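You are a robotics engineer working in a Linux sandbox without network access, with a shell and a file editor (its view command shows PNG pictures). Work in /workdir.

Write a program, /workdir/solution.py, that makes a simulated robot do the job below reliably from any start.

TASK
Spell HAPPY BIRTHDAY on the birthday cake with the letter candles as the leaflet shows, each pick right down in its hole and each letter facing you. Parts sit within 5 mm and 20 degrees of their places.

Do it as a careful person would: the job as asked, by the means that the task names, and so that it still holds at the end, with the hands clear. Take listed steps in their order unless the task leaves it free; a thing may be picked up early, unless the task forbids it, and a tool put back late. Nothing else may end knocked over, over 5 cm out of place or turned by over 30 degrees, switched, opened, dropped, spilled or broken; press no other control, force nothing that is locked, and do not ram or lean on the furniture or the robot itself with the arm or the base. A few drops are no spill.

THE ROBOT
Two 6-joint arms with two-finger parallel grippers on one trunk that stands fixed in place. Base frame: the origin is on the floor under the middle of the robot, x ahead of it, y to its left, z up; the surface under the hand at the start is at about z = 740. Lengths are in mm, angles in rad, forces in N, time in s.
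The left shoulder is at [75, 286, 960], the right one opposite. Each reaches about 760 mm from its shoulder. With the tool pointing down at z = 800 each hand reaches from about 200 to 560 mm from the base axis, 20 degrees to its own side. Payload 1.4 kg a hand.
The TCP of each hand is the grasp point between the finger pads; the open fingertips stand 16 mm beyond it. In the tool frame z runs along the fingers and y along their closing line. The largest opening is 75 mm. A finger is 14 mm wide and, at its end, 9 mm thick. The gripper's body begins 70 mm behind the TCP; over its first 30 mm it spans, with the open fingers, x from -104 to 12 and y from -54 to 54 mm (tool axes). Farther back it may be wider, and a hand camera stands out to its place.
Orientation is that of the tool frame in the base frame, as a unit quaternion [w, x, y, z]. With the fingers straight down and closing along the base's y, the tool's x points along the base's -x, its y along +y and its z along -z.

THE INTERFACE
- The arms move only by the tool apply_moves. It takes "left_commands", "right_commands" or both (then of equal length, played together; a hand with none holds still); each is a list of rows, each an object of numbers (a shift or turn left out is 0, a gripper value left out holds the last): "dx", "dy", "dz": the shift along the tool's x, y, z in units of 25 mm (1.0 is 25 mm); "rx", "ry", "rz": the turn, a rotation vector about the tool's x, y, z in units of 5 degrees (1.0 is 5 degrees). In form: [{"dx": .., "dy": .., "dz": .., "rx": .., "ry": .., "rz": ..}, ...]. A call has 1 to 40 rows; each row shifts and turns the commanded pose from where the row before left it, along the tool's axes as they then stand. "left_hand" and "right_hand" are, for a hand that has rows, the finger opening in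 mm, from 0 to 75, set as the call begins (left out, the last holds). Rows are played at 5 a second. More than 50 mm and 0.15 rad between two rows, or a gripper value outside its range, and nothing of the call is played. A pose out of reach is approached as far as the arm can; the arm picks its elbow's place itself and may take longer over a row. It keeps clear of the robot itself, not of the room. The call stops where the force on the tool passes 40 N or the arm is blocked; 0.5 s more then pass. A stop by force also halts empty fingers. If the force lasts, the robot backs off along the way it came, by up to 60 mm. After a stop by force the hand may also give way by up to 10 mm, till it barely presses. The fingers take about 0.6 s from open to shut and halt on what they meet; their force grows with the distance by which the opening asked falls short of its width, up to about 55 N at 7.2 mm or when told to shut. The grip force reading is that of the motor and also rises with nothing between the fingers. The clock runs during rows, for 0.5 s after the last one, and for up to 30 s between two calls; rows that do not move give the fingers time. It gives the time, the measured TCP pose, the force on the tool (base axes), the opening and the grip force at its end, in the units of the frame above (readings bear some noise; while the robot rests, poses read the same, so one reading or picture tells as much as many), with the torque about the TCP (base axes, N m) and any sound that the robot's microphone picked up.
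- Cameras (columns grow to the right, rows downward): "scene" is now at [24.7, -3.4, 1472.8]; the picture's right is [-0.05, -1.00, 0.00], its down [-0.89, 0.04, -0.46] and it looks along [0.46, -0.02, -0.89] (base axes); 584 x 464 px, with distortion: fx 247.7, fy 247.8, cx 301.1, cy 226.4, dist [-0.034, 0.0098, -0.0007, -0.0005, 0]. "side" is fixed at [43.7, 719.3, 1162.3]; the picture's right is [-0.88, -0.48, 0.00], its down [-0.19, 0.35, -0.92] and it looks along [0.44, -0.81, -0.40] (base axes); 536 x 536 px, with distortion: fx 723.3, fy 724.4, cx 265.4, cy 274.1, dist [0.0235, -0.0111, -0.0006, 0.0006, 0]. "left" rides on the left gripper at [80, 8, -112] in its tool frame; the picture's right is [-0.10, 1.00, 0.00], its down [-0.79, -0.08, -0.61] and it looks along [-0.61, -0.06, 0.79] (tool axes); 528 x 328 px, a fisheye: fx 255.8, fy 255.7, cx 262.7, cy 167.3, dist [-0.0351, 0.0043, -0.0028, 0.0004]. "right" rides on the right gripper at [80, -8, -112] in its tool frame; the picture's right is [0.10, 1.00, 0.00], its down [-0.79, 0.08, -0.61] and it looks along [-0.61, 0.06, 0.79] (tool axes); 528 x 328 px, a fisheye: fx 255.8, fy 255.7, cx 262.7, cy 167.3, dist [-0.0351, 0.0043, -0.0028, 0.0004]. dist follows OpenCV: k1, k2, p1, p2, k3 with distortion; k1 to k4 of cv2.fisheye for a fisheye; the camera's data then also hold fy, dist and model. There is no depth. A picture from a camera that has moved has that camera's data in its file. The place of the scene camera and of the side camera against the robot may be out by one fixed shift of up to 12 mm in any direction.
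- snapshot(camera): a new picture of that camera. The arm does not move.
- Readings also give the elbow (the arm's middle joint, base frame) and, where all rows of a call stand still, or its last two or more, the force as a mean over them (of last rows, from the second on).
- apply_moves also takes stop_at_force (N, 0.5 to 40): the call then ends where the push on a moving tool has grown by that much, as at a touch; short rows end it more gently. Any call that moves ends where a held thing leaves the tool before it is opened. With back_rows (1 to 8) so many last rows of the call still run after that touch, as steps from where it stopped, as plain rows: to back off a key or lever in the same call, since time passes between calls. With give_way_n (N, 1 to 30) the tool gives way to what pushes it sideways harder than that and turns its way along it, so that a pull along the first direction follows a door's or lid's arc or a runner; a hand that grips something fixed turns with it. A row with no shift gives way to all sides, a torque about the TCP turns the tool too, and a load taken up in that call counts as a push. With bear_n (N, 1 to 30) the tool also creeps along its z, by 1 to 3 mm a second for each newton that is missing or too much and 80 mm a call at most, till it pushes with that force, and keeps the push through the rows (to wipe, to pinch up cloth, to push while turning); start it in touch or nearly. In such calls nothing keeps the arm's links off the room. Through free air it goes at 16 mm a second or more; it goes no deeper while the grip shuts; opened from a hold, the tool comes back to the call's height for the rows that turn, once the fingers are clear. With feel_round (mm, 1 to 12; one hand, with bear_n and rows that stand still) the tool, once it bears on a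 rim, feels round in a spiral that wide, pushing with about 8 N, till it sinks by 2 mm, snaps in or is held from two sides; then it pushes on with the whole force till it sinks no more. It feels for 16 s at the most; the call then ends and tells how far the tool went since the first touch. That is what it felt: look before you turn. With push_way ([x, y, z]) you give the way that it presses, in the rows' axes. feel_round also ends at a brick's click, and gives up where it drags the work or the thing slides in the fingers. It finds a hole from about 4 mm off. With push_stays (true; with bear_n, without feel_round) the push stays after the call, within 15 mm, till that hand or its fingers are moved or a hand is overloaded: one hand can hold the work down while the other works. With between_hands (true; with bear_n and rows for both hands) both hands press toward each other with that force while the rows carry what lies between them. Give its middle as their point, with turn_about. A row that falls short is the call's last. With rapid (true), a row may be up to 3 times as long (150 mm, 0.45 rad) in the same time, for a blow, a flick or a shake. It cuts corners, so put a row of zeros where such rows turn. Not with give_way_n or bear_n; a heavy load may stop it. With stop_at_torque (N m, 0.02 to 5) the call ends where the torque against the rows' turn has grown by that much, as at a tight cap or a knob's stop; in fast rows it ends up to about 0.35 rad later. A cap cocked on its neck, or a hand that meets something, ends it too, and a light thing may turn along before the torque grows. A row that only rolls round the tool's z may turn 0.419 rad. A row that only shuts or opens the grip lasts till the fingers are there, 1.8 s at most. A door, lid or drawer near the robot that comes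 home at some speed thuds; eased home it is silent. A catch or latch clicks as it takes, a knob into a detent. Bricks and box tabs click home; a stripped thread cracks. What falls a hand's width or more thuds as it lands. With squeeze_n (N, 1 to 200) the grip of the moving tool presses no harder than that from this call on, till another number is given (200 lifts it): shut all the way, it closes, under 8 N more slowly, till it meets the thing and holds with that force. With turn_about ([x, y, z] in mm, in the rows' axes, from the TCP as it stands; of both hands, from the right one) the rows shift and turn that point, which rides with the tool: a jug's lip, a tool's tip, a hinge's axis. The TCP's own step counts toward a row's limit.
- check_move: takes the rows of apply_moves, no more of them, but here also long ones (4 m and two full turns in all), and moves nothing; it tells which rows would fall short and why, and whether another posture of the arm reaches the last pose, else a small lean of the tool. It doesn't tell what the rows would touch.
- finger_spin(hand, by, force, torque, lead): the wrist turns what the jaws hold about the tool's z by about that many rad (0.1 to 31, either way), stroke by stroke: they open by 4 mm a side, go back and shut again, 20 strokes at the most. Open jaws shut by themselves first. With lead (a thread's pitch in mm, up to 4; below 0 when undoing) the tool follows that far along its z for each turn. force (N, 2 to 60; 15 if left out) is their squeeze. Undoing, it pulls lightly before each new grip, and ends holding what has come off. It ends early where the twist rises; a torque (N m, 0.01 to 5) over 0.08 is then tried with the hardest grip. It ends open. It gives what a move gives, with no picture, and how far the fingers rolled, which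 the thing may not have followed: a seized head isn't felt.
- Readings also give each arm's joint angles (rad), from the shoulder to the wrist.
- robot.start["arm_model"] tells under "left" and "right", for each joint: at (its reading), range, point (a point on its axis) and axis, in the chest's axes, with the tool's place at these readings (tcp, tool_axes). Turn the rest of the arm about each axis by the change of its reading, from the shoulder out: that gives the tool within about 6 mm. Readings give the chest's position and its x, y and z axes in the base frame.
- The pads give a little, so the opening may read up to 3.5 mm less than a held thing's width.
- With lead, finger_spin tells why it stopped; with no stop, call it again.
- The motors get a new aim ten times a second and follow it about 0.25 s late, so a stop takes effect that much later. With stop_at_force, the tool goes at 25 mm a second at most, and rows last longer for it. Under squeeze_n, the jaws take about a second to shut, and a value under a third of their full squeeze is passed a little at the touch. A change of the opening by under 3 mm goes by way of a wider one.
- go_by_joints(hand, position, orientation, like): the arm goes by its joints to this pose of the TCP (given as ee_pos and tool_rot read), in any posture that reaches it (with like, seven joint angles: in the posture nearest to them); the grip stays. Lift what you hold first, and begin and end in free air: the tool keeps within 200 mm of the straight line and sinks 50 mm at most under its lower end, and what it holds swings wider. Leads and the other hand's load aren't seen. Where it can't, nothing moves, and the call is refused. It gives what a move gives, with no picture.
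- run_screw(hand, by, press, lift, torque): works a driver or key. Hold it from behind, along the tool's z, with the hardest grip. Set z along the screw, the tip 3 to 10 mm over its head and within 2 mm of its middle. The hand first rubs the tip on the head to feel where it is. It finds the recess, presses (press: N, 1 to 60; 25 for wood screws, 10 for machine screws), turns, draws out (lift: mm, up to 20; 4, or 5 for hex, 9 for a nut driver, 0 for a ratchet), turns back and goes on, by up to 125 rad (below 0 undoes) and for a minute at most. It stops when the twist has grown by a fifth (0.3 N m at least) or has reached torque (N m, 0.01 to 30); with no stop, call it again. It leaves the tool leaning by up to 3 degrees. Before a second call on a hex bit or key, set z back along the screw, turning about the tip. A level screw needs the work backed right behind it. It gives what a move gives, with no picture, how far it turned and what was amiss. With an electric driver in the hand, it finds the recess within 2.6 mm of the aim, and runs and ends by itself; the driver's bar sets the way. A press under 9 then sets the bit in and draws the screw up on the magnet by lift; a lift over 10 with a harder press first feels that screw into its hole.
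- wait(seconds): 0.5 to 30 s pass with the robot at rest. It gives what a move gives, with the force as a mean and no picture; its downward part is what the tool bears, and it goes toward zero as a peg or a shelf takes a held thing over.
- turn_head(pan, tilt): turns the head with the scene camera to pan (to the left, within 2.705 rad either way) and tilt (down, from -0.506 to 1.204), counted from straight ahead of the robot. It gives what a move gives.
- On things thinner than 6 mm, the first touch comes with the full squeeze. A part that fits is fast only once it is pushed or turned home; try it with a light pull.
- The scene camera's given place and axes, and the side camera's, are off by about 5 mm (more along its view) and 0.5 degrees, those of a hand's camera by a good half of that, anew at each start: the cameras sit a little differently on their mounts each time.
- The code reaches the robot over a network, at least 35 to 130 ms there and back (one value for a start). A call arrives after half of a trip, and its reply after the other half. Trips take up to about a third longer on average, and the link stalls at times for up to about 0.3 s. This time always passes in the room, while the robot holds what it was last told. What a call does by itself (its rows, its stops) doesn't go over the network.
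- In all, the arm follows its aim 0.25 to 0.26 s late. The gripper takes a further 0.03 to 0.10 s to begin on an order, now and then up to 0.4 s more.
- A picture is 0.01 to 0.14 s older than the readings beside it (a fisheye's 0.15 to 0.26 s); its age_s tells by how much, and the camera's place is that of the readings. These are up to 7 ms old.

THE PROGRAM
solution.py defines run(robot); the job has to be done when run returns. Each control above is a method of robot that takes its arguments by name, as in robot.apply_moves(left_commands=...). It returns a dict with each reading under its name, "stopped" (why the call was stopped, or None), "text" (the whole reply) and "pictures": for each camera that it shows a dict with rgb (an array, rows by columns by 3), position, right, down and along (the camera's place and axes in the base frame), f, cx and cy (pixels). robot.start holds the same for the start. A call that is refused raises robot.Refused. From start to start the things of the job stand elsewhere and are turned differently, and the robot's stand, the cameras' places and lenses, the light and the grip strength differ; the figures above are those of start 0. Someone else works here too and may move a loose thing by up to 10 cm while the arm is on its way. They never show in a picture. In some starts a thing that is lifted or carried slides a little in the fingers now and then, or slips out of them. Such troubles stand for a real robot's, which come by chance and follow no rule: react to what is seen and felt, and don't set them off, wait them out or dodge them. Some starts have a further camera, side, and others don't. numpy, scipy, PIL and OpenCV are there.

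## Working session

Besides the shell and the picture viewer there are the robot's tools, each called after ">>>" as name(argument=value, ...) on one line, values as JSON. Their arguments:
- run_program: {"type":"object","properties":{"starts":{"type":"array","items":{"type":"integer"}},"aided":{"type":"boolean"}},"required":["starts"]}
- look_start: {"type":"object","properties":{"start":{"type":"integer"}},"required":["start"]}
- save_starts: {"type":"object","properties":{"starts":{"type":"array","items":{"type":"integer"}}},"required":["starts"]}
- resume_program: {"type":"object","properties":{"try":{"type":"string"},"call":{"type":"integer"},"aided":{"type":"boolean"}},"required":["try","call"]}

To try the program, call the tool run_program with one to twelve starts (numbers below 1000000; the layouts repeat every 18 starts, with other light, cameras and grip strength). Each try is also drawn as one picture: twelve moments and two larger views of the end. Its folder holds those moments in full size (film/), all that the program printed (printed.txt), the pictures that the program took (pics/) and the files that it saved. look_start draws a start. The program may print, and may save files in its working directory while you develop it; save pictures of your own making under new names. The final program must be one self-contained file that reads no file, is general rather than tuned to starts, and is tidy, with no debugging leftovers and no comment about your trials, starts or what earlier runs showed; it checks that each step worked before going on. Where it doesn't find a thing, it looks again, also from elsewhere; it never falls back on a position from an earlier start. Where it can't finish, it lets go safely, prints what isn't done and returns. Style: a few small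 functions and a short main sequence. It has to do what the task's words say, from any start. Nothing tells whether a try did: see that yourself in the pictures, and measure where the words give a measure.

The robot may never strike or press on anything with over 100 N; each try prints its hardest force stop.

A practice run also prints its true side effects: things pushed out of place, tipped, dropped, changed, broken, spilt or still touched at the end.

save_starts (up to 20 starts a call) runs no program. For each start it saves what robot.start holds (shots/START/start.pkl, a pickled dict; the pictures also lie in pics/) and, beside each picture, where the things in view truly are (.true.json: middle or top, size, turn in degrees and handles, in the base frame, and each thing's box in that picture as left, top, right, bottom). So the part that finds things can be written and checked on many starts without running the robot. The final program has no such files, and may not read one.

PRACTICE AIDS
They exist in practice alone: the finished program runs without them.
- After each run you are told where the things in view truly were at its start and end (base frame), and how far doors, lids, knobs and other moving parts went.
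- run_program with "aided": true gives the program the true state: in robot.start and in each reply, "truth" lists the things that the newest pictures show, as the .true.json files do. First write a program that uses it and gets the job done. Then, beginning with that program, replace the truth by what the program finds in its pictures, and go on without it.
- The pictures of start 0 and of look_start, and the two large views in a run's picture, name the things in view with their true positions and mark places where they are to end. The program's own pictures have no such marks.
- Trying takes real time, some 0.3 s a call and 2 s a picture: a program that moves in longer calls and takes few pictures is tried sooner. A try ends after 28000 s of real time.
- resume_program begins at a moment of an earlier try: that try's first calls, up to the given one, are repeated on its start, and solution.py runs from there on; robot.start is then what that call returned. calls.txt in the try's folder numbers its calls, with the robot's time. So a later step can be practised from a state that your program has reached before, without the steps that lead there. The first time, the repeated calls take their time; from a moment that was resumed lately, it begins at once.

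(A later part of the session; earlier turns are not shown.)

```bash
cd /workdir && cat src/b_cake.py src/c_calib.py src/d_table.py
```

```text
# ---------------------------------------------------------------- finding the cake
# The cake's frame: x along the writing, y toward the strawberries, z up from the icing.

TABLE, BLOCK_TOP, ICING, CLEAR = 740.0, 770.0, 800.0, 900.0
BOARD = np.array([135.0, 85.0])
HOLES = np.array([[26 * (i - 2), 28, 0] for i in range(5)] + [[26 * (i - 3.5), -28, 0] for i in range(8)], float)


def flat(x, y, degrees, z=ICING):
    return pose([x, y, z], turn("z", degrees))


def peaks(score, least, size):
    """Sub-pixel places (column, row) of the local maxima, the highest first."""
    rows, columns = np.nonzero(((score == ndimage.maximum_filter(score, size)) & (score > least))[1:-1, 1:-1])
    found = []
    for r, c in sorted(zip(rows + 1, columns + 1), key=lambda at: -score[at]):
        lines = score[r, c - 1:c + 2], score[r - 1:r + 2, c]
        found.append([c, r] + np.array([(a - b) / (2 * (a + b - 2 * m) - 1e-9) for a, m, b in lines]))
    return np.reshape(found, (-1, 2))


def cake_pattern(points, lean):
    """How pink the cake's top is at these points, seen from a direction that leans so."""
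    edge = np.max(np.abs(points[..., :2] - [0, 1.4]) - [115.6, 66.8], -1)
    pink = 0.5 * np.exp(-(edge / 4.5) ** 2)
    for hole in HOLES:
        pink += 0.4 * np.exp(-np.sum((points - hole) ** 2, -1) / 36)
    for x in (-92, 92):
        pink += 0.8 * (np.linalg.norm(points[..., :2] - [x, 41] - 12 * lean, axis=-1) < 13)
    return pink.astype(np.float32), edge < 10


def spot_cake(view, camera, middle=(420, 0), reach=330):
    """The cake's pose by its rim, rings and strawberries, or None if it isn't in this view."""
    pinkness = np.clip(view.log @ np.float32([1, -2, 1]), -0.3, 0.8)

    def best(frame, half, step, turns):
        plan = carry(frame, grid(half, half, step))
        seen = view.sample(pinkness, plan, camera)
        ray = (frame[:3, 3] - camera[:3, 3]) @ frame[:3, :3]
        patch, found = grid(144, 144, step), []
        for degrees in turns:
            spin = turn("z", degrees)
            pattern, mask = cake_pattern(patch @ spin, (ray @ spin)[:2] / max(-ray[2], 1))
            kernel = (pattern - pattern[mask].mean()) * mask
            score = cv2.matchTemplate(seen, kernel / np.sum(kernel ** 2), cv2.TM_CCORR)
            r, c = np.unravel_index(score.argmax(), score.shape)
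            likeness = np.corrcoef(seen[r:r + len(mask), c:c + len(mask)][mask], pattern[mask])[0, 1]
            found.append((score[r, c], likeness, frame @ flat(c * step + 144 - half, r * step + 144 - half, degrees, 0)))
        return max(found, key=lambda fit: fit[0])

    _, _, rough = best(flat(*middle, 0), reach, 4, range(0, 360, 4))
    _, likeness, cake = best(rough, 153, 1.5, np.arange(-4, 4.1, 0.5))
    STATE["likeness"] = _, likeness  #DEV
    return cake if likeness > 0.4 else None


def ring_pixels(view, camera):
    """The middles of the red rings that are in full view, given the camera's pose in the cake's frame."""
    step, half = 0.75, np.array([165.0, 105.0])
    radius = np.linalg.norm(grid(8.25, 8.25, step), axis=-1)
    ring = np.exp(-((radius - 4.7) / 1.9) ** 2).astype(np.float32)
    red = view.sample(view.log[..., 0] - view.log[..., 1], grid(*half, step), camera)
    likeness = cv2.matchTemplate(red, ring, cv2.TM_CCOEFF_NORMED)
    contrast = cv2.matchTemplate(red, ring, cv2.TM_CCOEFF) / (ring.var() * ring.size)
    spots = peaks(np.where(contrast > 0.2, likeness, 0), 0.78, 11) * step + 8.25 - half
    return view.pixels(np.c_[spots, np.zeros(len(spots))], camera)


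def fit_rings(view, guess, rings, holes, spread, gate):
    """The camera's pose in the cake's frame that puts the rings on the holes, and the holes that agree."""
    change = np.zeros(6)
    for gate in (gate, gate, 2.5):
        gaps = np.linalg.norm(view.on_level(rings, nudged(guess, change), 0)[:, None] - holes, axis=2)
        near = gaps.min(1) < gate
        matched, spots = holes[gaps.argmin(1)[near]], rings[near]
        fit = least_squares(lambda c: np.r_[(view.pixels(matched, nudged(guess, c)) - spots).ravel() / 0.2, c / spread],
                            change, loss="soft_l1")
        change = fit.x
    return nudged(guess, change), matched[np.linalg.norm(fit.fun[:-6].reshape(-1, 2), axis=1) < 3]


def sight_cake(view, guess):
    """The camera's pose over the empty cake from a rough guess, or None if the rings don't settle it."""
    spread, rings = np.array([5, 5, 5, 30, 30, 30]), ring_pixels(view, guess)
    if len(rings) < 8:
        return None
    shifts = (HOLES[:, None] - view.on_level(rings, guess, 0)).reshape(-1, 3)
    votes = np.exp(-np.sum((shifts[:, None] - shifts) ** 2, 2) / 50).sum(1)
    tried = []
    for shift in shifts[np.argsort(-votes)]:
        if len(tried) < 4 and np.linalg.norm(shift) < 60 and all(np.linalg.norm(shift - s) > 7 for s in tried):
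            tried.append(shift)
    fits = [fit_rings(view, shifted(guess, shift), rings, HOLES, spread, 10) for shift in tried]
    counts = [len(matched) for _, matched in fits]
    camera, matched = fits[np.argmax(counts)]
    if len(matched) < 8 or any(len(m) == len(matched) and np.linalg.norm(c - camera) > 5 for c, m in fits):
        return None
    camera, matched = fit_rings(view, camera, ring_pixels(view, camera), HOLES, spread, 3)
    return camera if min(np.sum(matched[:, 1] > 0), np.sum(matched[:, 1] < 0)) >= 2 else None


# ---------------------------------------------------------------- calibration on the cake's rings

FINGERTIPS = np.array([[5.0, -39.0, 16.0], [5.0, 39.0, 16.0]])
TIPW = 1.0  #DEV


def park(*arms):
    """Take the hands up and out of the head camera's way."""
    for arm in arms:
        tool = arm.tool(arm.aim)
        raised = shifted(tool, [0, 0, CLEAR - tool[2, 3]])
        if tool[2, 3] < CLEAR - 5 and arm.solve(raised) is not None:
            move({arm: raised}, straight=True)
        if np.linalg.norm(arm.read[:3, 3] - arm.told[:3, 3]) > 7:
            arm.relearn()
    move({arm: pose([230, 480 * arm.side, 980], attitude(0)) for arm in arms})


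def find_cake(robot):
    """The cake's pose as the head camera sees it, if need be with the head turned."""
    pan, tilt = robot.start["head pan, tilt"]
    for aside in (0, 0.3, -0.3):
        if aside:
            robot.turn_head(pan=pan + aside, tilt=tilt)
        view = snap(robot, "scene")
        cake = spot_cake(view, view.camera)
        if cake is not None:
            return cake, view
    raise Trouble("the cake isn't to be seen")


def apart(first, last):
    """How far the cake's ends lie apart in two poses."""
    ends = [[130, 0, 0], [-130, 0, 0]]
    return np.linalg.norm(carry(first, ends) - carry(last, ends), axis=1).max()


def viewpoint(arm, point, rotation, distance):
    """The tool's pose from which the camera has the point in clear view, just short of the fingers."""
    sight = arm.eye()[:3, 3] + distance * np.array([-0.36, 0, 0.93])
    return pose(point - rotation @ sight, rotation)


def fingertips(arm, views):
    """The pixels of both open fingertips: what stays dark in every picture is finger."""
    light = np.max([view.rgb[..., 0] for view in views], 0).astype(np.float32)
    found = []
    for column, row in views[0].pixels(FINGERTIPS, arm.mount).astype(int):
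        window = cv2.resize(light[row - 25:row + 25, column - 25:column + 25], None, fx=4, fy=4)
        labels, count = ndimage.label(window < np.mean(np.percentile(window, [3, 60])))
        rows, columns = np.nonzero(labels == labels.flat[window[-1].argmin() + window[:-1].size])
        found.append((np.array([columns[rows < rows.min() + 6].mean(), rows.min()]) - 1.5) / 4 + [column - 25, row - 25])
    return np.array(found)


def sightings(arm, cake):
    """Joint readings, pictures and the camera's true pose in the cake's frame, in varied postures."""
    found = []
    postures = [(-35, 30, 0, 215), (25, 10, 15, 260), (0, 5, -15, 200), (-60, 10, 15, 215), (-90, 25, 0, 190),
                (-100, 10, -12, 250), (-80, 35, 10, 215), (-45, 20, -15, 200), (-10, 25, 0, 260), (-70, 25, -10, 200),
                (10, 35, -10, 215), (-30, 10, 0, 200), (-50, 40, 10, 250)]
    for yaw, lean, roll, distance in postures:
        goal = viewpoint(arm, cake[:3, 3], attitude(arm.side * yaw, lean, arm.side * roll), distance)
        if len(found) < 7 and arm.solve(goal, 0.05) is not None and move({arm: goal}, rest=2, opening=75):
            view = arm.look()
            camera = sight_cake(view, inv(cake) @ view.camera)
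            if camera is not None:
                found.append((arm.followed, view, camera))
    park(arm)
    return found


def fit_errors(seen, cake):
    """Set the arms' errors so that all sightings agree on one pose of the cake. Gives it, and the worst miss."""
    tips = {arm: fingertips(arm, [view for _, view, _ in found]) for arm, found in seen.items()}

    def apply(values):
        for i, arm in enumerate(seen):
            arm.errors = values[4 + 12 * i:16 + 12 * i]
        return shifted(cake, values[:3]) @ flat(0, 0, values[3], 0)

    def misses(values):
        frame, gaps, others = apply(values), [], list(values / spread)
        for arm, found in seen.items():
            for joints, view, camera in found:
                model, true = arm.tool(joints) @ arm.eye(), frame @ camera
                gaps += [*(model[:3, 3] - true[:3, 3]), *np.degrees(rotvec(model @ inv(true))) / 0.2]
            others += list((view.pixels(FINGERTIPS, arm.eye()) - tips[arm]).ravel() * TIPW)
        return np.r_[others, gaps]

    spread = np.r_[15, 15, 1.5, 1.5, np.tile([0.04] * 6 + [0.4] * 3 + [4] * 3, len(seen))]
    fit = least_squares(misses, np.zeros(len(spread)), x_scale=spread, loss="soft_l1", f_scale=2)
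    gaps = fit.fun[len(spread) + 4 * len(seen):]
    STATE["tips"] = tips  #DEV
    dbg("calibration", fit.x[:4], "rms", gaps.reshape(-1, 6).std(0), "tips", fit.fun[len(spread):len(spread) + 8], *[(len(seen[a]), np.degrees(a.errors[:6]), a.errors[6:]) for a in seen])  #DEV
    return apply(fit.x), np.abs(gaps).max()


def balance(arm, found):
    """Take the icing's colour for the hand camera's white."""
    icing = np.median([view.sample(view.log, grid(100, 12, 4), camera) for _, view, camera in found], (1, 2))
    arm.white = np.exp(np.median(icing - icing[:, 1:2], 0))


def calibrate(robot, arms):
    """Find both arms' errors. Gives the cake's pose and the head camera's error."""
    cake, _ = find_cake(robot)
    for _ in range(4):
        seen, before = {}, cake
        for arm in arms:
            seen[arm] = sightings(arm, before)
            cake, _ = find_cake(robot)
            if apart(cake, before) > 5 or len(seen[arm]) < 4:
                break
            balance(arm, seen[arm])
        else:
            true, worst = fit_errors(seen, cake)
            if worst < 8:
                return true, true @ inv(cake)
    raise Trouble("the hand cameras don't make out the cake")


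# ---------------------------------------------------------------- the rest of the table, from the head camera

BLOCK = np.array([105.0, 80.0])


def corners(half):
    return np.array([[-1, -1, 0], [1, -1, 0], [1, 1, 0], [-1, 1, 0]]) * [*half, 0]


def outside(frame, half, points):
    """How far points lie outside a rectangle, seen from above; below 0 inside."""
    over = np.abs(carry(inv(frame), points)[..., :2]) - half
    return np.linalg.norm(np.maximum(over, 0), axis=-1) + np.minimum(over.max(-1), 0)


def spot_block(view, cake, side):
    """The pose of the candle block on one side of the cake, by its four edges."""
    step, found = 3.2, []
    for degrees in range(-150, -29, 3):
        frame = flat(430, 340 * side, degrees, BLOCK_TOP)
        plan = carry(frame, grid(340, 340, step))
        seen = cv2.GaussianBlur(view.sample(view.log, plan, view.camera), (0, 0), 0.8)
        score = 0
        for axis, half, length in ((1, BLOCK[0], BLOCK[1]), (0, BLOCK[1], BLOCK[0])):
            slope = ndimage.uniform_filter1d(np.gradient(seen, axis=axis), int(1.7 * length / step), axis=1 - axis)
            edge = np.log(np.minimum(np.linalg.norm(slope, axis=2), 0.2) + 0.005)
            score = score + np.roll(edge, round(half / step), axis) + np.roll(edge, -round(half / step), axis)
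        allowed = (outside(cake, BOARD, plan) > 70) & (side * (plan[..., 1] - cake[1, 3]) > 100)
        score[~allowed | (np.linalg.norm(plan - frame[:3, 3], axis=2) > 240)] = -np.inf
        at = np.unravel_index(score.argmax(), score.shape)
        found.append((score[at], flat(*plan[at][:2], degrees, BLOCK_TOP)))
    STATE["block"] = sorted([round(f[0], 1) for f in found])[::-1][:12:3]  #DEV
    return max(found, key=lambda fit: fit[0])[1]


def free_depth(view, cake, blocks):
    """Between which x the table is free round the cake: from its front edge to the leaflet's foot."""
    plan = carry(flat(*cake[:2, 3], 0, TABLE), grid(350, 180, 3))
    blue = view.log[..., 2] - view.log[..., 0]
    white = np.median(view.sample(blue, carry(cake, grid(100, 15, 5)), view.camera))
    foreign = view.sample(blue, plan, view.camera) > white - 0.3
    eye = view.camera[:3, 3]
    for z in np.arange(TABLE, ICING + 30, 15):
        above = plan + (eye - plan) * (z - TABLE) / (eye[2] - TABLE)
        for frame, half in [(cake, BOARD)] + [(block, BLOCK) for block in blocks]:
            foreign &= outside(frame, half, above) > 6
    x = plan[ndimage.binary_opening(foreign, np.ones((4, 8))), 0]
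    return x[x < cake[0, 3]].max(initial=plan[0, 0, 0]), x[x > cake[0, 3]].min(initial=plan[0, -1, 0])
```

```bash
cd /workdir && cat src/e_turn.py src/f_candle.py src/dev.py src/exp5.py; cat off.py show.py
```

```text
# ---------------------------------------------------------------- turning the cake between both hands

FACING, HANDY = -90.0, np.array([390.0, 0.0, ICING])
DRAG, GYRATION = 10.0, 85.0  # the cake's friction on the table (N) and its lever (mm)
CONTACTS = [([120, y, 0], [1, 0, 0]) for y in (0, -40, 40)] + [([x, 70, 0], [0, 1, 0]) for x in (0, -35, 35, -70, 70)]
HAND = [[x, y, -70] for x in (-104, 12) for y in (-54, 54)] + [[100, -30, -112], [100, 30, -112], [0, 0, 16]]


class Room:
    """What stands round the cake."""

    def __init__(self, view, cake):
        self.blocks = [spot_block(view, cake, side) for side in (1, -1)]
        self.front, self.back = free_depth(view, cake, self.blocks)

    def gap(self, points):
        """How far points lie from the blocks and the leaflet's foot."""
        return np.min([outside(block, BLOCK, points) for block in self.blocks] + [self.back - points[..., 0]], 0)

    def cake_gap(self, cake):
        ends = corners(BOARD)
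        return self.gap(carry(cake, np.linspace(ends, np.roll(ends, 1, 0), 16))).min()

    def admits(self, tool):
        """Whether a hand that reaches down beside the cake clears the candles and the leaning leaflet."""
        points = carry(tool, HAND)
        return (np.max(points[:, 0] - (points[:, 2] - TABLE) / 1.9) < self.back - 8
                and min(outside(block, BLOCK, points[-1]) for block in self.blocks) > -5)

    def spot(self, cake):
        """Where the cake should come to stand: handy for both arms, and with room for the turn that it still needs."""
        places = grid(110, 150, 10) + HANDY
        swing = np.linspace(0, wrap(heading(cake) - FACING), 7)
        ends = corners(BOARD)
        outline = np.concatenate([np.linspace(ends, np.roll(ends, 1, 0), 8) @ turn("z", FACING + s).T for s in swing])
        gaps = self.gap(places[:, :, None] + outline.reshape(-1, 3)).min(2)
        cost = (10 * np.maximum(22 - gaps, 0) + 5 * np.maximum(self.front + 110 - places[..., 0], 0)
                + np.linalg.norm((places - HANDY) * [1, 0.7, 0], axis=2))
        return flat(*places[np.unravel_index(cost.argmin(), cost.shape)][:2], FACING)


def pushes(cake, contact, shift, spin):
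    """The forces with which two fingertips, at the contact and opposite, drag the cake so. None if they'd slip."""
    lever, normal = np.array(contact) @ cake[:3, :3].T
    radial, size = lever / np.linalg.norm(lever), np.hypot(np.linalg.norm(shift), GYRATION * spin)
    drag = DRAG / 2 * shift / size
    couple = DRAG / 2 * GYRATION ** 2 * spin / size * np.cross([0, 0, 1], lever) / (lever @ lever)
    for squeeze in range(3, 11):
        forces = {sign: drag + sign * (couple - squeeze * radial) for sign in (1, -1)}
        if all(-sign * force @ normal > 0.82 * np.linalg.norm(force) for sign, force in forces.items()):
            return forces
    return None


def hand_route(arm, room, stages, contact, forces):
    """Joint commands that bring a hand down at the contact, push along with the cake and lift off; or None."""
    point, normal = np.array(contact, float)
    middle = stages[len(stages) // 2]
    toward = (carry(middle, point) - arm.pivots[0]) @ middle[:3, :3]
    way = np.sign(np.cross(normal, toward)[2])
    yaw = np.degrees(np.arctan2(normal[1], normal[0])) + 90 * way
    loose = np.zeros(3)
    keys = ([(stages[0], 30, 75, loose), (stages[0], 30, -22, loose), (stages[0], 13, -22, loose)]
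            + [(stage, 13, -22, force) for stage, force in zip(stages, forces)]
            + [(stages[-1], 13, -22, loose), (stages[-1], 30, -22, loose), (stages[-1], 30, 65, loose)])
    for lean, roll in ((10, 15), (25, 15), (0, 15), (25, 0), (40, 5), (10, -10), (-15, 15), (35, -10)):
        route = []
        for stage, gap, height, force in keys:
            tool = stage @ pose(point + gap * normal + [0, 0, height], attitude(yaw, lean, roll * way)) @ pose([0, 0, -16])
            joints = arm.solve(tool, 0.05) if room.admits(tool) else None
            if joints is None:
                break
            route.append(arm.pressing(joints, force))
        else:
            if passes({arm: route}):
                return route
    return None


def plan_stroke(arms, room, cake, goal):
    """The routes of both hands for the stroke that brings the cake nearest to the goal."""
    way, angle = goal[:3, 3] - cake[:3, 3], wrap(heading(goal) - heading(cake))
    turns = [t for t in (angle, *range(-100, 101, 20)) if abs(t) <= 100 and abs(wrap(angle - t)) <= abs(angle)]
    options = [(share, t) for share in (1, 0.5, 0) for t in turns if share * np.linalg.norm(way) + 2 * abs(t) > 12]
    options.sort(key=lambda o: (1 - o[0]) * np.linalg.norm(way) + 2 * abs(wrap(angle - o[1])))
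    for least in (min(10, room.cake_gap(cake) - 3), -12):
        for share, degrees in options:
            stages = [shifted(cake, s * share * way) @ flat(0, 0, s * degrees, 0) for s in np.linspace(0, 1, 7)]
            if min(map(room.cake_gap, stages)) < least:
                continue
            holds = [(contact, [pushes(stage, contact, share * way, np.radians(degrees)) for stage in stages])
                     for contact in CONTACTS]
            holds = [(contact, forces) for contact, forces in holds if all(forces)]
            for contact, forces in sorted(holds, key=lambda hold: -abs((stages[3][:3, :3] @ hold[0][0])[1])):
                left, routes = np.sign((stages[3][:3, :3] @ contact[0])[1]), {}
                for arm in arms:
                    sign = left * arm.side
                    routes[arm] = hand_route(arm, room, stages, sign * np.array(contact), [f[sign] for f in forces])
                    if routes[arm] is None:
                        break
                else:
                    if passes(routes):
                        dbg("stroke", share, degrees, contact, least, forces[3])  #DEV
                        return routes
    return None


def follow(routes, first, last, step):
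    """Lead both hands through a part of their routes, by about step mm a row."""
    filled = {arm: [] for arm in routes}
    for i in range(first, last + 1):
        lengths = [np.linalg.norm((arm.forward(route[i])[0] - arm.forward(route[i - 1])[0])[:3, 3])
                   for arm, route in routes.items()]
        for arm, route in routes.items():
            filled[arm] += list(np.linspace(route[i - 1], route[i], int(max(lengths) / step) + 2)[1:])
    return play(filled)


def slide_cake(robot, routes, cake, fix):
    """Make one stroke, unless the cake has moved by the time that the hands are beside it."""
    def in_place():
        view = snap(robot, "scene")
        now = spot_cake(view, fix @ view.camera, cake[:2, 3], 200)
        return now is not None and apart(now, cake) < 12

    above = {arm: arm.tool(route[0]) for arm, route in routes.items()}
    last = len(next(iter(routes.values()))) - 1
    if move(above, opening=0, squeeze_n=10) and in_place() and follow(routes, 1, 1, 15) and in_place():
        follow(routes, 2, last - 1, 8) and follow(routes, last, last, 20)
    park(*routes)


def face_cake(robot, arms, fix):
    """Bring the cake round to face the robot, within reach of both hands. Gives its pose and the room."""
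    for strokes_left in range(9, -1, -1):
        cake, view = find_cake(robot)
        cake, view.camera = fix @ cake, fix @ view.camera
        room = Room(view, cake)
        goal = room.spot(cake)
        dbg("cake", cake[:2, 3], round(heading(cake)), "goal", goal[:2, 3], "room", room.front, room.back, [(b[:2, 3], round(heading(b))) for b in room.blocks], "gap", room.cake_gap(cake))  #DEV
        off, askew = np.linalg.norm(goal[:2, 3] - cake[:2, 3]), abs(wrap(heading(cake) - FACING))
        routes = plan_stroke(arms, room, cake, goal) if strokes_left and (off > 30 or askew > 5) else None
        if routes is None:
            break
        slide_cake(robot, routes, cake, fix)
    if askew > 12:
        raise Trouble("the cake can't be turned to face the front")
    return cake, room


# ---------------------------------------------------------------- candles in a picture
# A candle's frame: x along its writing, y toward its back, z up from the point of its pick.

MIDDLE = np.array([0.0, 0.0, 41.0])
SUNK = 20.0  # how deep a pick stands in a hole
BOWL = [(-1, 0), (-1, 1), (0.25, 1), (0.8, 0.92), (1, 0.74), (0.8, 0.56), (0.25, 0.48), (-1, 0.48)]
STROKES = {
    "H": [[(-1, 0), (-1, 1)], [(1, 0), (1, 1)], [(-1, 0.5), (1, 0.5)]],
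    "A": [[(-1, 0), (0, 1), (1, 0)], [(-0.6, 0.33), (0.6, 0.33)]],
    "P": [BOWL],
    "Y": [[(-1, 1), (0, 0.5), (1, 1)], [(0, 0.5), (0, 0)]],
    "B": [[(-1, 0), (-1, 1), (0.2, 1), (0.7, 0.92), (0.85, 0.76), (0.7, 0.6), (0.2, 0.52), (-1, 0.52)],
          [(0.2, 0.52), (0.8, 0.44), (1, 0.26), (0.8, 0.08), (0.3, 0), (-1, 0)]],
    "I": [[(0, 0), (0, 1)], [(-0.6, 0), (0.6, 0)], [(-0.6, 1), (0.6, 1)]],
    "R": [BOWL, [(0, 0.48), (1, 0)]],
    "T": [[(-1, 1), (1, 1)], [(0, 0), (0, 1)]],
    "D": [[(-1, 0), (-1, 1), (-0.1, 1), (0.65, 0.86), (1, 0.5), (0.65, 0.14), (-0.1, 0), (-1, 0)]]}
HUES = {"H": (0.65, 0.175), "A": (0.53, 0.42), "P": (0.17, 0.275), "Y": (0.22, 0.54), "B": (0.61, 0.30),
        "I": (0.35, 0.18), "R": (0.16, 0.43), "T": (0.50, 0.18), "D": (0.52, 0.29)}  # shares of red and green
BACKDROPS = [(0.333, 0.333), (0.42, 0.34), (0.48, 0.335), (0.42, 0.31)]  # white or grey, and woods


def solids(letter):
    """The letter as convex pieces, each given by its corner points."""
    angles = np.arange(8) * np.pi / 4
    cap = np.array([[2.0 * np.cos(a), y, 2.0 * np.sin(a)] for a in angles for y in (-3.7, 3.7)])
    return np.array([np.concatenate([cap + MIDDLE + [7.6 * u, 0, 21.4 * (v - 0.5)] for u, v in ends])
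                     for line in STROKES[letter] for ends in zip(line, line[1:])])


def tints(view):
    """For each letter, how well each pixel has its colour, from 0 to 1."""
    rgb = (view.rgb.astype(np.float32) + 3) / view.white
    shares = rgb / rgb.sum(2, keepdims=True)
    gaps = {name: np.linalg.norm(shares - np.float32([r, g, 1 - r - g]), axis=2)
            for name, (r, g) in [*HUES.items(), *enumerate(BACKDROPS)]}
    found = {}
    for letter in HUES:
        rival = np.min([gap for name, gap in gaps.items() if name != letter], 0)
        found[letter] = np.clip(0.5 + 1.2 * (rival - gaps[letter]) / (rival + gaps[letter]), 0, 1)
    found["D"] = np.minimum(found["D"] + found["B"], 1)  # in shade, brown can't be told from orange
    return found


class Patch:
    """A small square of a picture round one letter, as a camera aimed straight at it would see it."""
    HALF, STEP = 26.0, 0.8

    def __init__(self, view, letter, point):
        ray = point - view.camera[:3, 3]
        self.distance, self.solids = np.linalg.norm(ray), solids(letter)
        facing = Rotation.align_vectors([ray, view.camera[:3, 0]], [[0, 0, 1], [1, 0, 0]], [np.inf, 1])[0]
        self.camera = pose(view.camera[:3, 3], facing.as_matrix())
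        points = carry(self.camera, grid(self.HALF, self.HALF, self.STEP, self.distance))
        others = np.max([tint for name, tint in view.tints.items() if name not in (letter, "B", "D")], 0)
        self.seen = cv2.GaussianBlur(view.sample(view.tints[letter], points, view.camera), (0, 0), 0.8)
        self.weight = view.sample(1 - cv2.dilate(others, np.ones((3, 3))), points, view.camera)

    def drawn(self, candle):
        points = carry(inv(self.camera) @ candle, self.solids)
        fine = 3 * (points[..., :2] * self.distance / points[..., 2:] + self.HALF) / self.STEP + 1
        image = np.zeros(np.multiply(self.seen.shape, 3), np.uint8)
        for piece in np.int32(fine * 16):
            cv2.fillConvexPoly(image, cv2.convexHull(piece), 255, shift=4)
        small = cv2.resize(image, self.seen.shape, interpolation=cv2.INTER_AREA)
        return cv2.GaussianBlur(small.astype(np.float32) / 255, (0, 0), 1.1)

    def overlap(self, candle):
        drawn = self.drawn(candle)
        return np.sum(self.weight * np.minimum(drawn, self.seen)) / (np.sum(self.weight * np.maximum(drawn, self.seen)) + 20)


def fit_candle(views, letter, guess, spread, rounds=6):
    """The candle's pose that best explains the pictures, and how well it does in the worst of them (0 to 1)."""
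    centred = guess @ pose(MIDDLE)
    patches = [Patch(view, letter, centred[:3, 3]) for view in views]

    def placed(change):
        return nudged(centred, change) @ pose(-MIDDLE)

    def misses(change):
        images = [0.7 * patch.weight * (patch.drawn(placed(change)) - patch.seen) for patch in patches]
        return np.r_[np.ravel(images), change / spread]

    change, steps = np.zeros(6), np.diag([3, 3, 3, 0.7, 0.7, 0.7])
    for _ in range(rounds):
        slopes = np.transpose([(misses(change + step) - misses(change - step)) / (2 * step.sum()) for step in steps])
        step = np.linalg.lstsq(slopes, -misses(change), rcond=None)[0]
        change = min((change + size * step for size in (0, 0.5, 1, 2, 4)), key=lambda c: np.sum(misses(c) ** 2))
    STATE["patches"] = patches  #DEV
    return placed(change), min(patch.overlap(placed(change)) for patch in patches)


def blobs(view, letter, frame, half):
    """Where the letter's colour gathers on a level rectangle, the strongest place first."""
    step = 1.5
    plan = view.sample(view.tints[letter], carry(frame, grid(*half, step)), view.camera)
    spots = peaks(ndimage.gaussian_filter(plan, 9 / step, mode="constant"), 0.15, 15) * step - half
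    return carry(frame, np.c_[spots, np.zeros(len(spots))])


def standing(views, letter, block, half):
    """The pose of a candle that stands upright within a rectangle of a block, or None."""
    fits = [fit_candle(views, letter, flat(*(spot - MIDDLE)[:2], heading(block), BLOCK_TOP - SUNK), [2, 2, 10, 10, 10, 2])
            for spot in blobs(views[-1], letter, shifted(block, MIDDLE - [0, 0, SUNK]), half)[:3]]
    candle, overlap = max(fits, key=lambda fit: fit[1], default=(None, 0))
    STATE["overlap"] = [round(float(f[1]), 2) for f in fits]  #DEV
    return candle if overlap > 0.5 else None

# ---------------------------------------------------------------- development only
import pickle as _pickle, time as _time
np.set_printoptions(precision=1, suppress=True, linewidth=200)
LOG = []
_dev = open("dev.txt", "w")
def dbg(*a):
    print(*a, file=_dev, flush=True)
STATE = {"verbose": True, "arms": {}, "truth": None, "tag": "", "t": 0}
def trace_move(arm, reply):
    STATE["arms"][arm.hand] = dict(read=arm.read, aim=arm.aim, joints=arm.joints, width=arm.width, force=arm.force, errors=arm.errors.copy(), tool=arm.tool(), eye=arm.eye())
    STATE["t"] = reply["t"]
    extra = [l for l in reply['text'].split('\n') if not l.startswith(('t:', 'left_', 'right_', 'chest', 'head', 'left joints allow', 'right joints allow', 'stops so far'))]
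    LOG.append(("move", arm.hand, reply["t"], dict(STATE["arms"][arm.hand]), extra))
    if STATE["verbose"] or extra:
        dbg("   ", arm.hand[0], reply["t"], arm.tool()[:3, 3], "err", arm.read[:3, 3] - arm.told[:3, 3], np.degrees(rotvec(arm.read @ inv(arm.told))), "F", arm.force, "w", arm.width, reply[arm.hand + "_grip_force"], extra or "")
def trace_snap(camera, reply):
    STATE["truth"] = reply.get("truth")
    p = dict(reply["pictures"][camera]); p["png"] = cv2.imencode(".png", np.asarray(p.pop("rgb")))[1]
    LOG.append(("snap", camera, p, {h: dict(a) for h, a in STATE["arms"].items()}, reply.get("truth"), STATE["tag"], STATE["t"], dict(STATE.get("info", {}))))
def tag(text, **info):
    STATE["tag"] = text; STATE["info"] = info
def true_thing(name):
    t = [t for t in STATE["truth"] if name in t["name"]][0]
    return pose([*t["centre"][:2], t["foot_top_z"][1]], turn("z", t["yaw"]))
def save_log(robot):
    _pickle.dump((dict(robot.start), LOG), open("log.pkl", "wb"))
def main(robot):
    rng=np.random.default_rng(0)
    arms=L,R=[Arm(robot,h) for h in ('left','right')]
    park(*arms); tag('calib')
    cake,fix=calibrate(robot,arms)
    tag('room',fix=fix,cake=cake); view=snap(robot,'scene'); view.camera=fix@view.camera; room=Room(view,cake)
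    for arm,block in zip(arms,room.blocks):
        for p,yaw,lean,d in (((0,-15,20),-30,25,240),((-52,20,20),-45,20,170),((26,-50,20),-90,20,170),((0,20,20),-90,20,140)):
            for off in (0,20,40):
                g=viewpoint(arm,carry(block,p),attitude(heading(block)+90+arm.side*(yaw+off),lean),d); g[2,3]=max(g[2,3],845)
                if arm.solve(g,0.05) is not None:
                    move({arm:g},rest=2,opening=75 if d>150 else 26); tag('block',block=block); arm.look(); break
        park(arm)
    tag('turn',fix=fix)
    cake,room=face_cake(robot,arms,fix)
import pickle,glob,sys,os,time
from mont import mont
def load(*parts):
    g={}
    src=''.join(open('/workdir/src/'+p+'.py').read() for p in parts)+open('/workdir/src/dev.py').read().replace('open("dev.txt", "w")','__import__("sys").stdout')
    open('/tmp/_off.py','w').write(src)
    exec(compile(src,'/tmp/_off.py','exec'),g); return g
def getlog(run):
    import cv2
    st,L=pickle.load(open(f'/workdir/runs/{run}/log.pkl','rb'))
    S=[]
    for l in L:
        if l[0]=='snap':
            p=dict(l[2]); p['rgb']=cv2.imdecode(p['png'],1)
            S.append(dict(cam=l[1],pic=p,arms=l[3],truth=l[4],tag=l[5],t=l[6],info=l[7]))
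    return st,S,L
# usage: show.py RUN tagregex [cols scale x0 y0 x1 y1] [first last]
import sys,re
from off import *
st,S,L=getlog(sys.argv[1]); a=sys.argv[3:]
E=[(k,e) for k,e in enumerate(S) if re.fullmatch(sys.argv[2],e['tag']) and (e['cam']!='scene' or 'scene' in sys.argv[2])]
if len(a)>6: E=E[int(a[6]):int(a[7])]
mont([e['pic']['rgb'][:,:,::-1].copy() for k,e in E],'v/a.png',cols=int(a[0]) if a else 3,scale=float(a[1]) if a else 1,flip=E[0][1]['cam']!='scene',crop=[int(x) for x in a[2:6]] if len(a)>2 else None,labels=[f"{k} {e['tag']}" for k,e in E])
```

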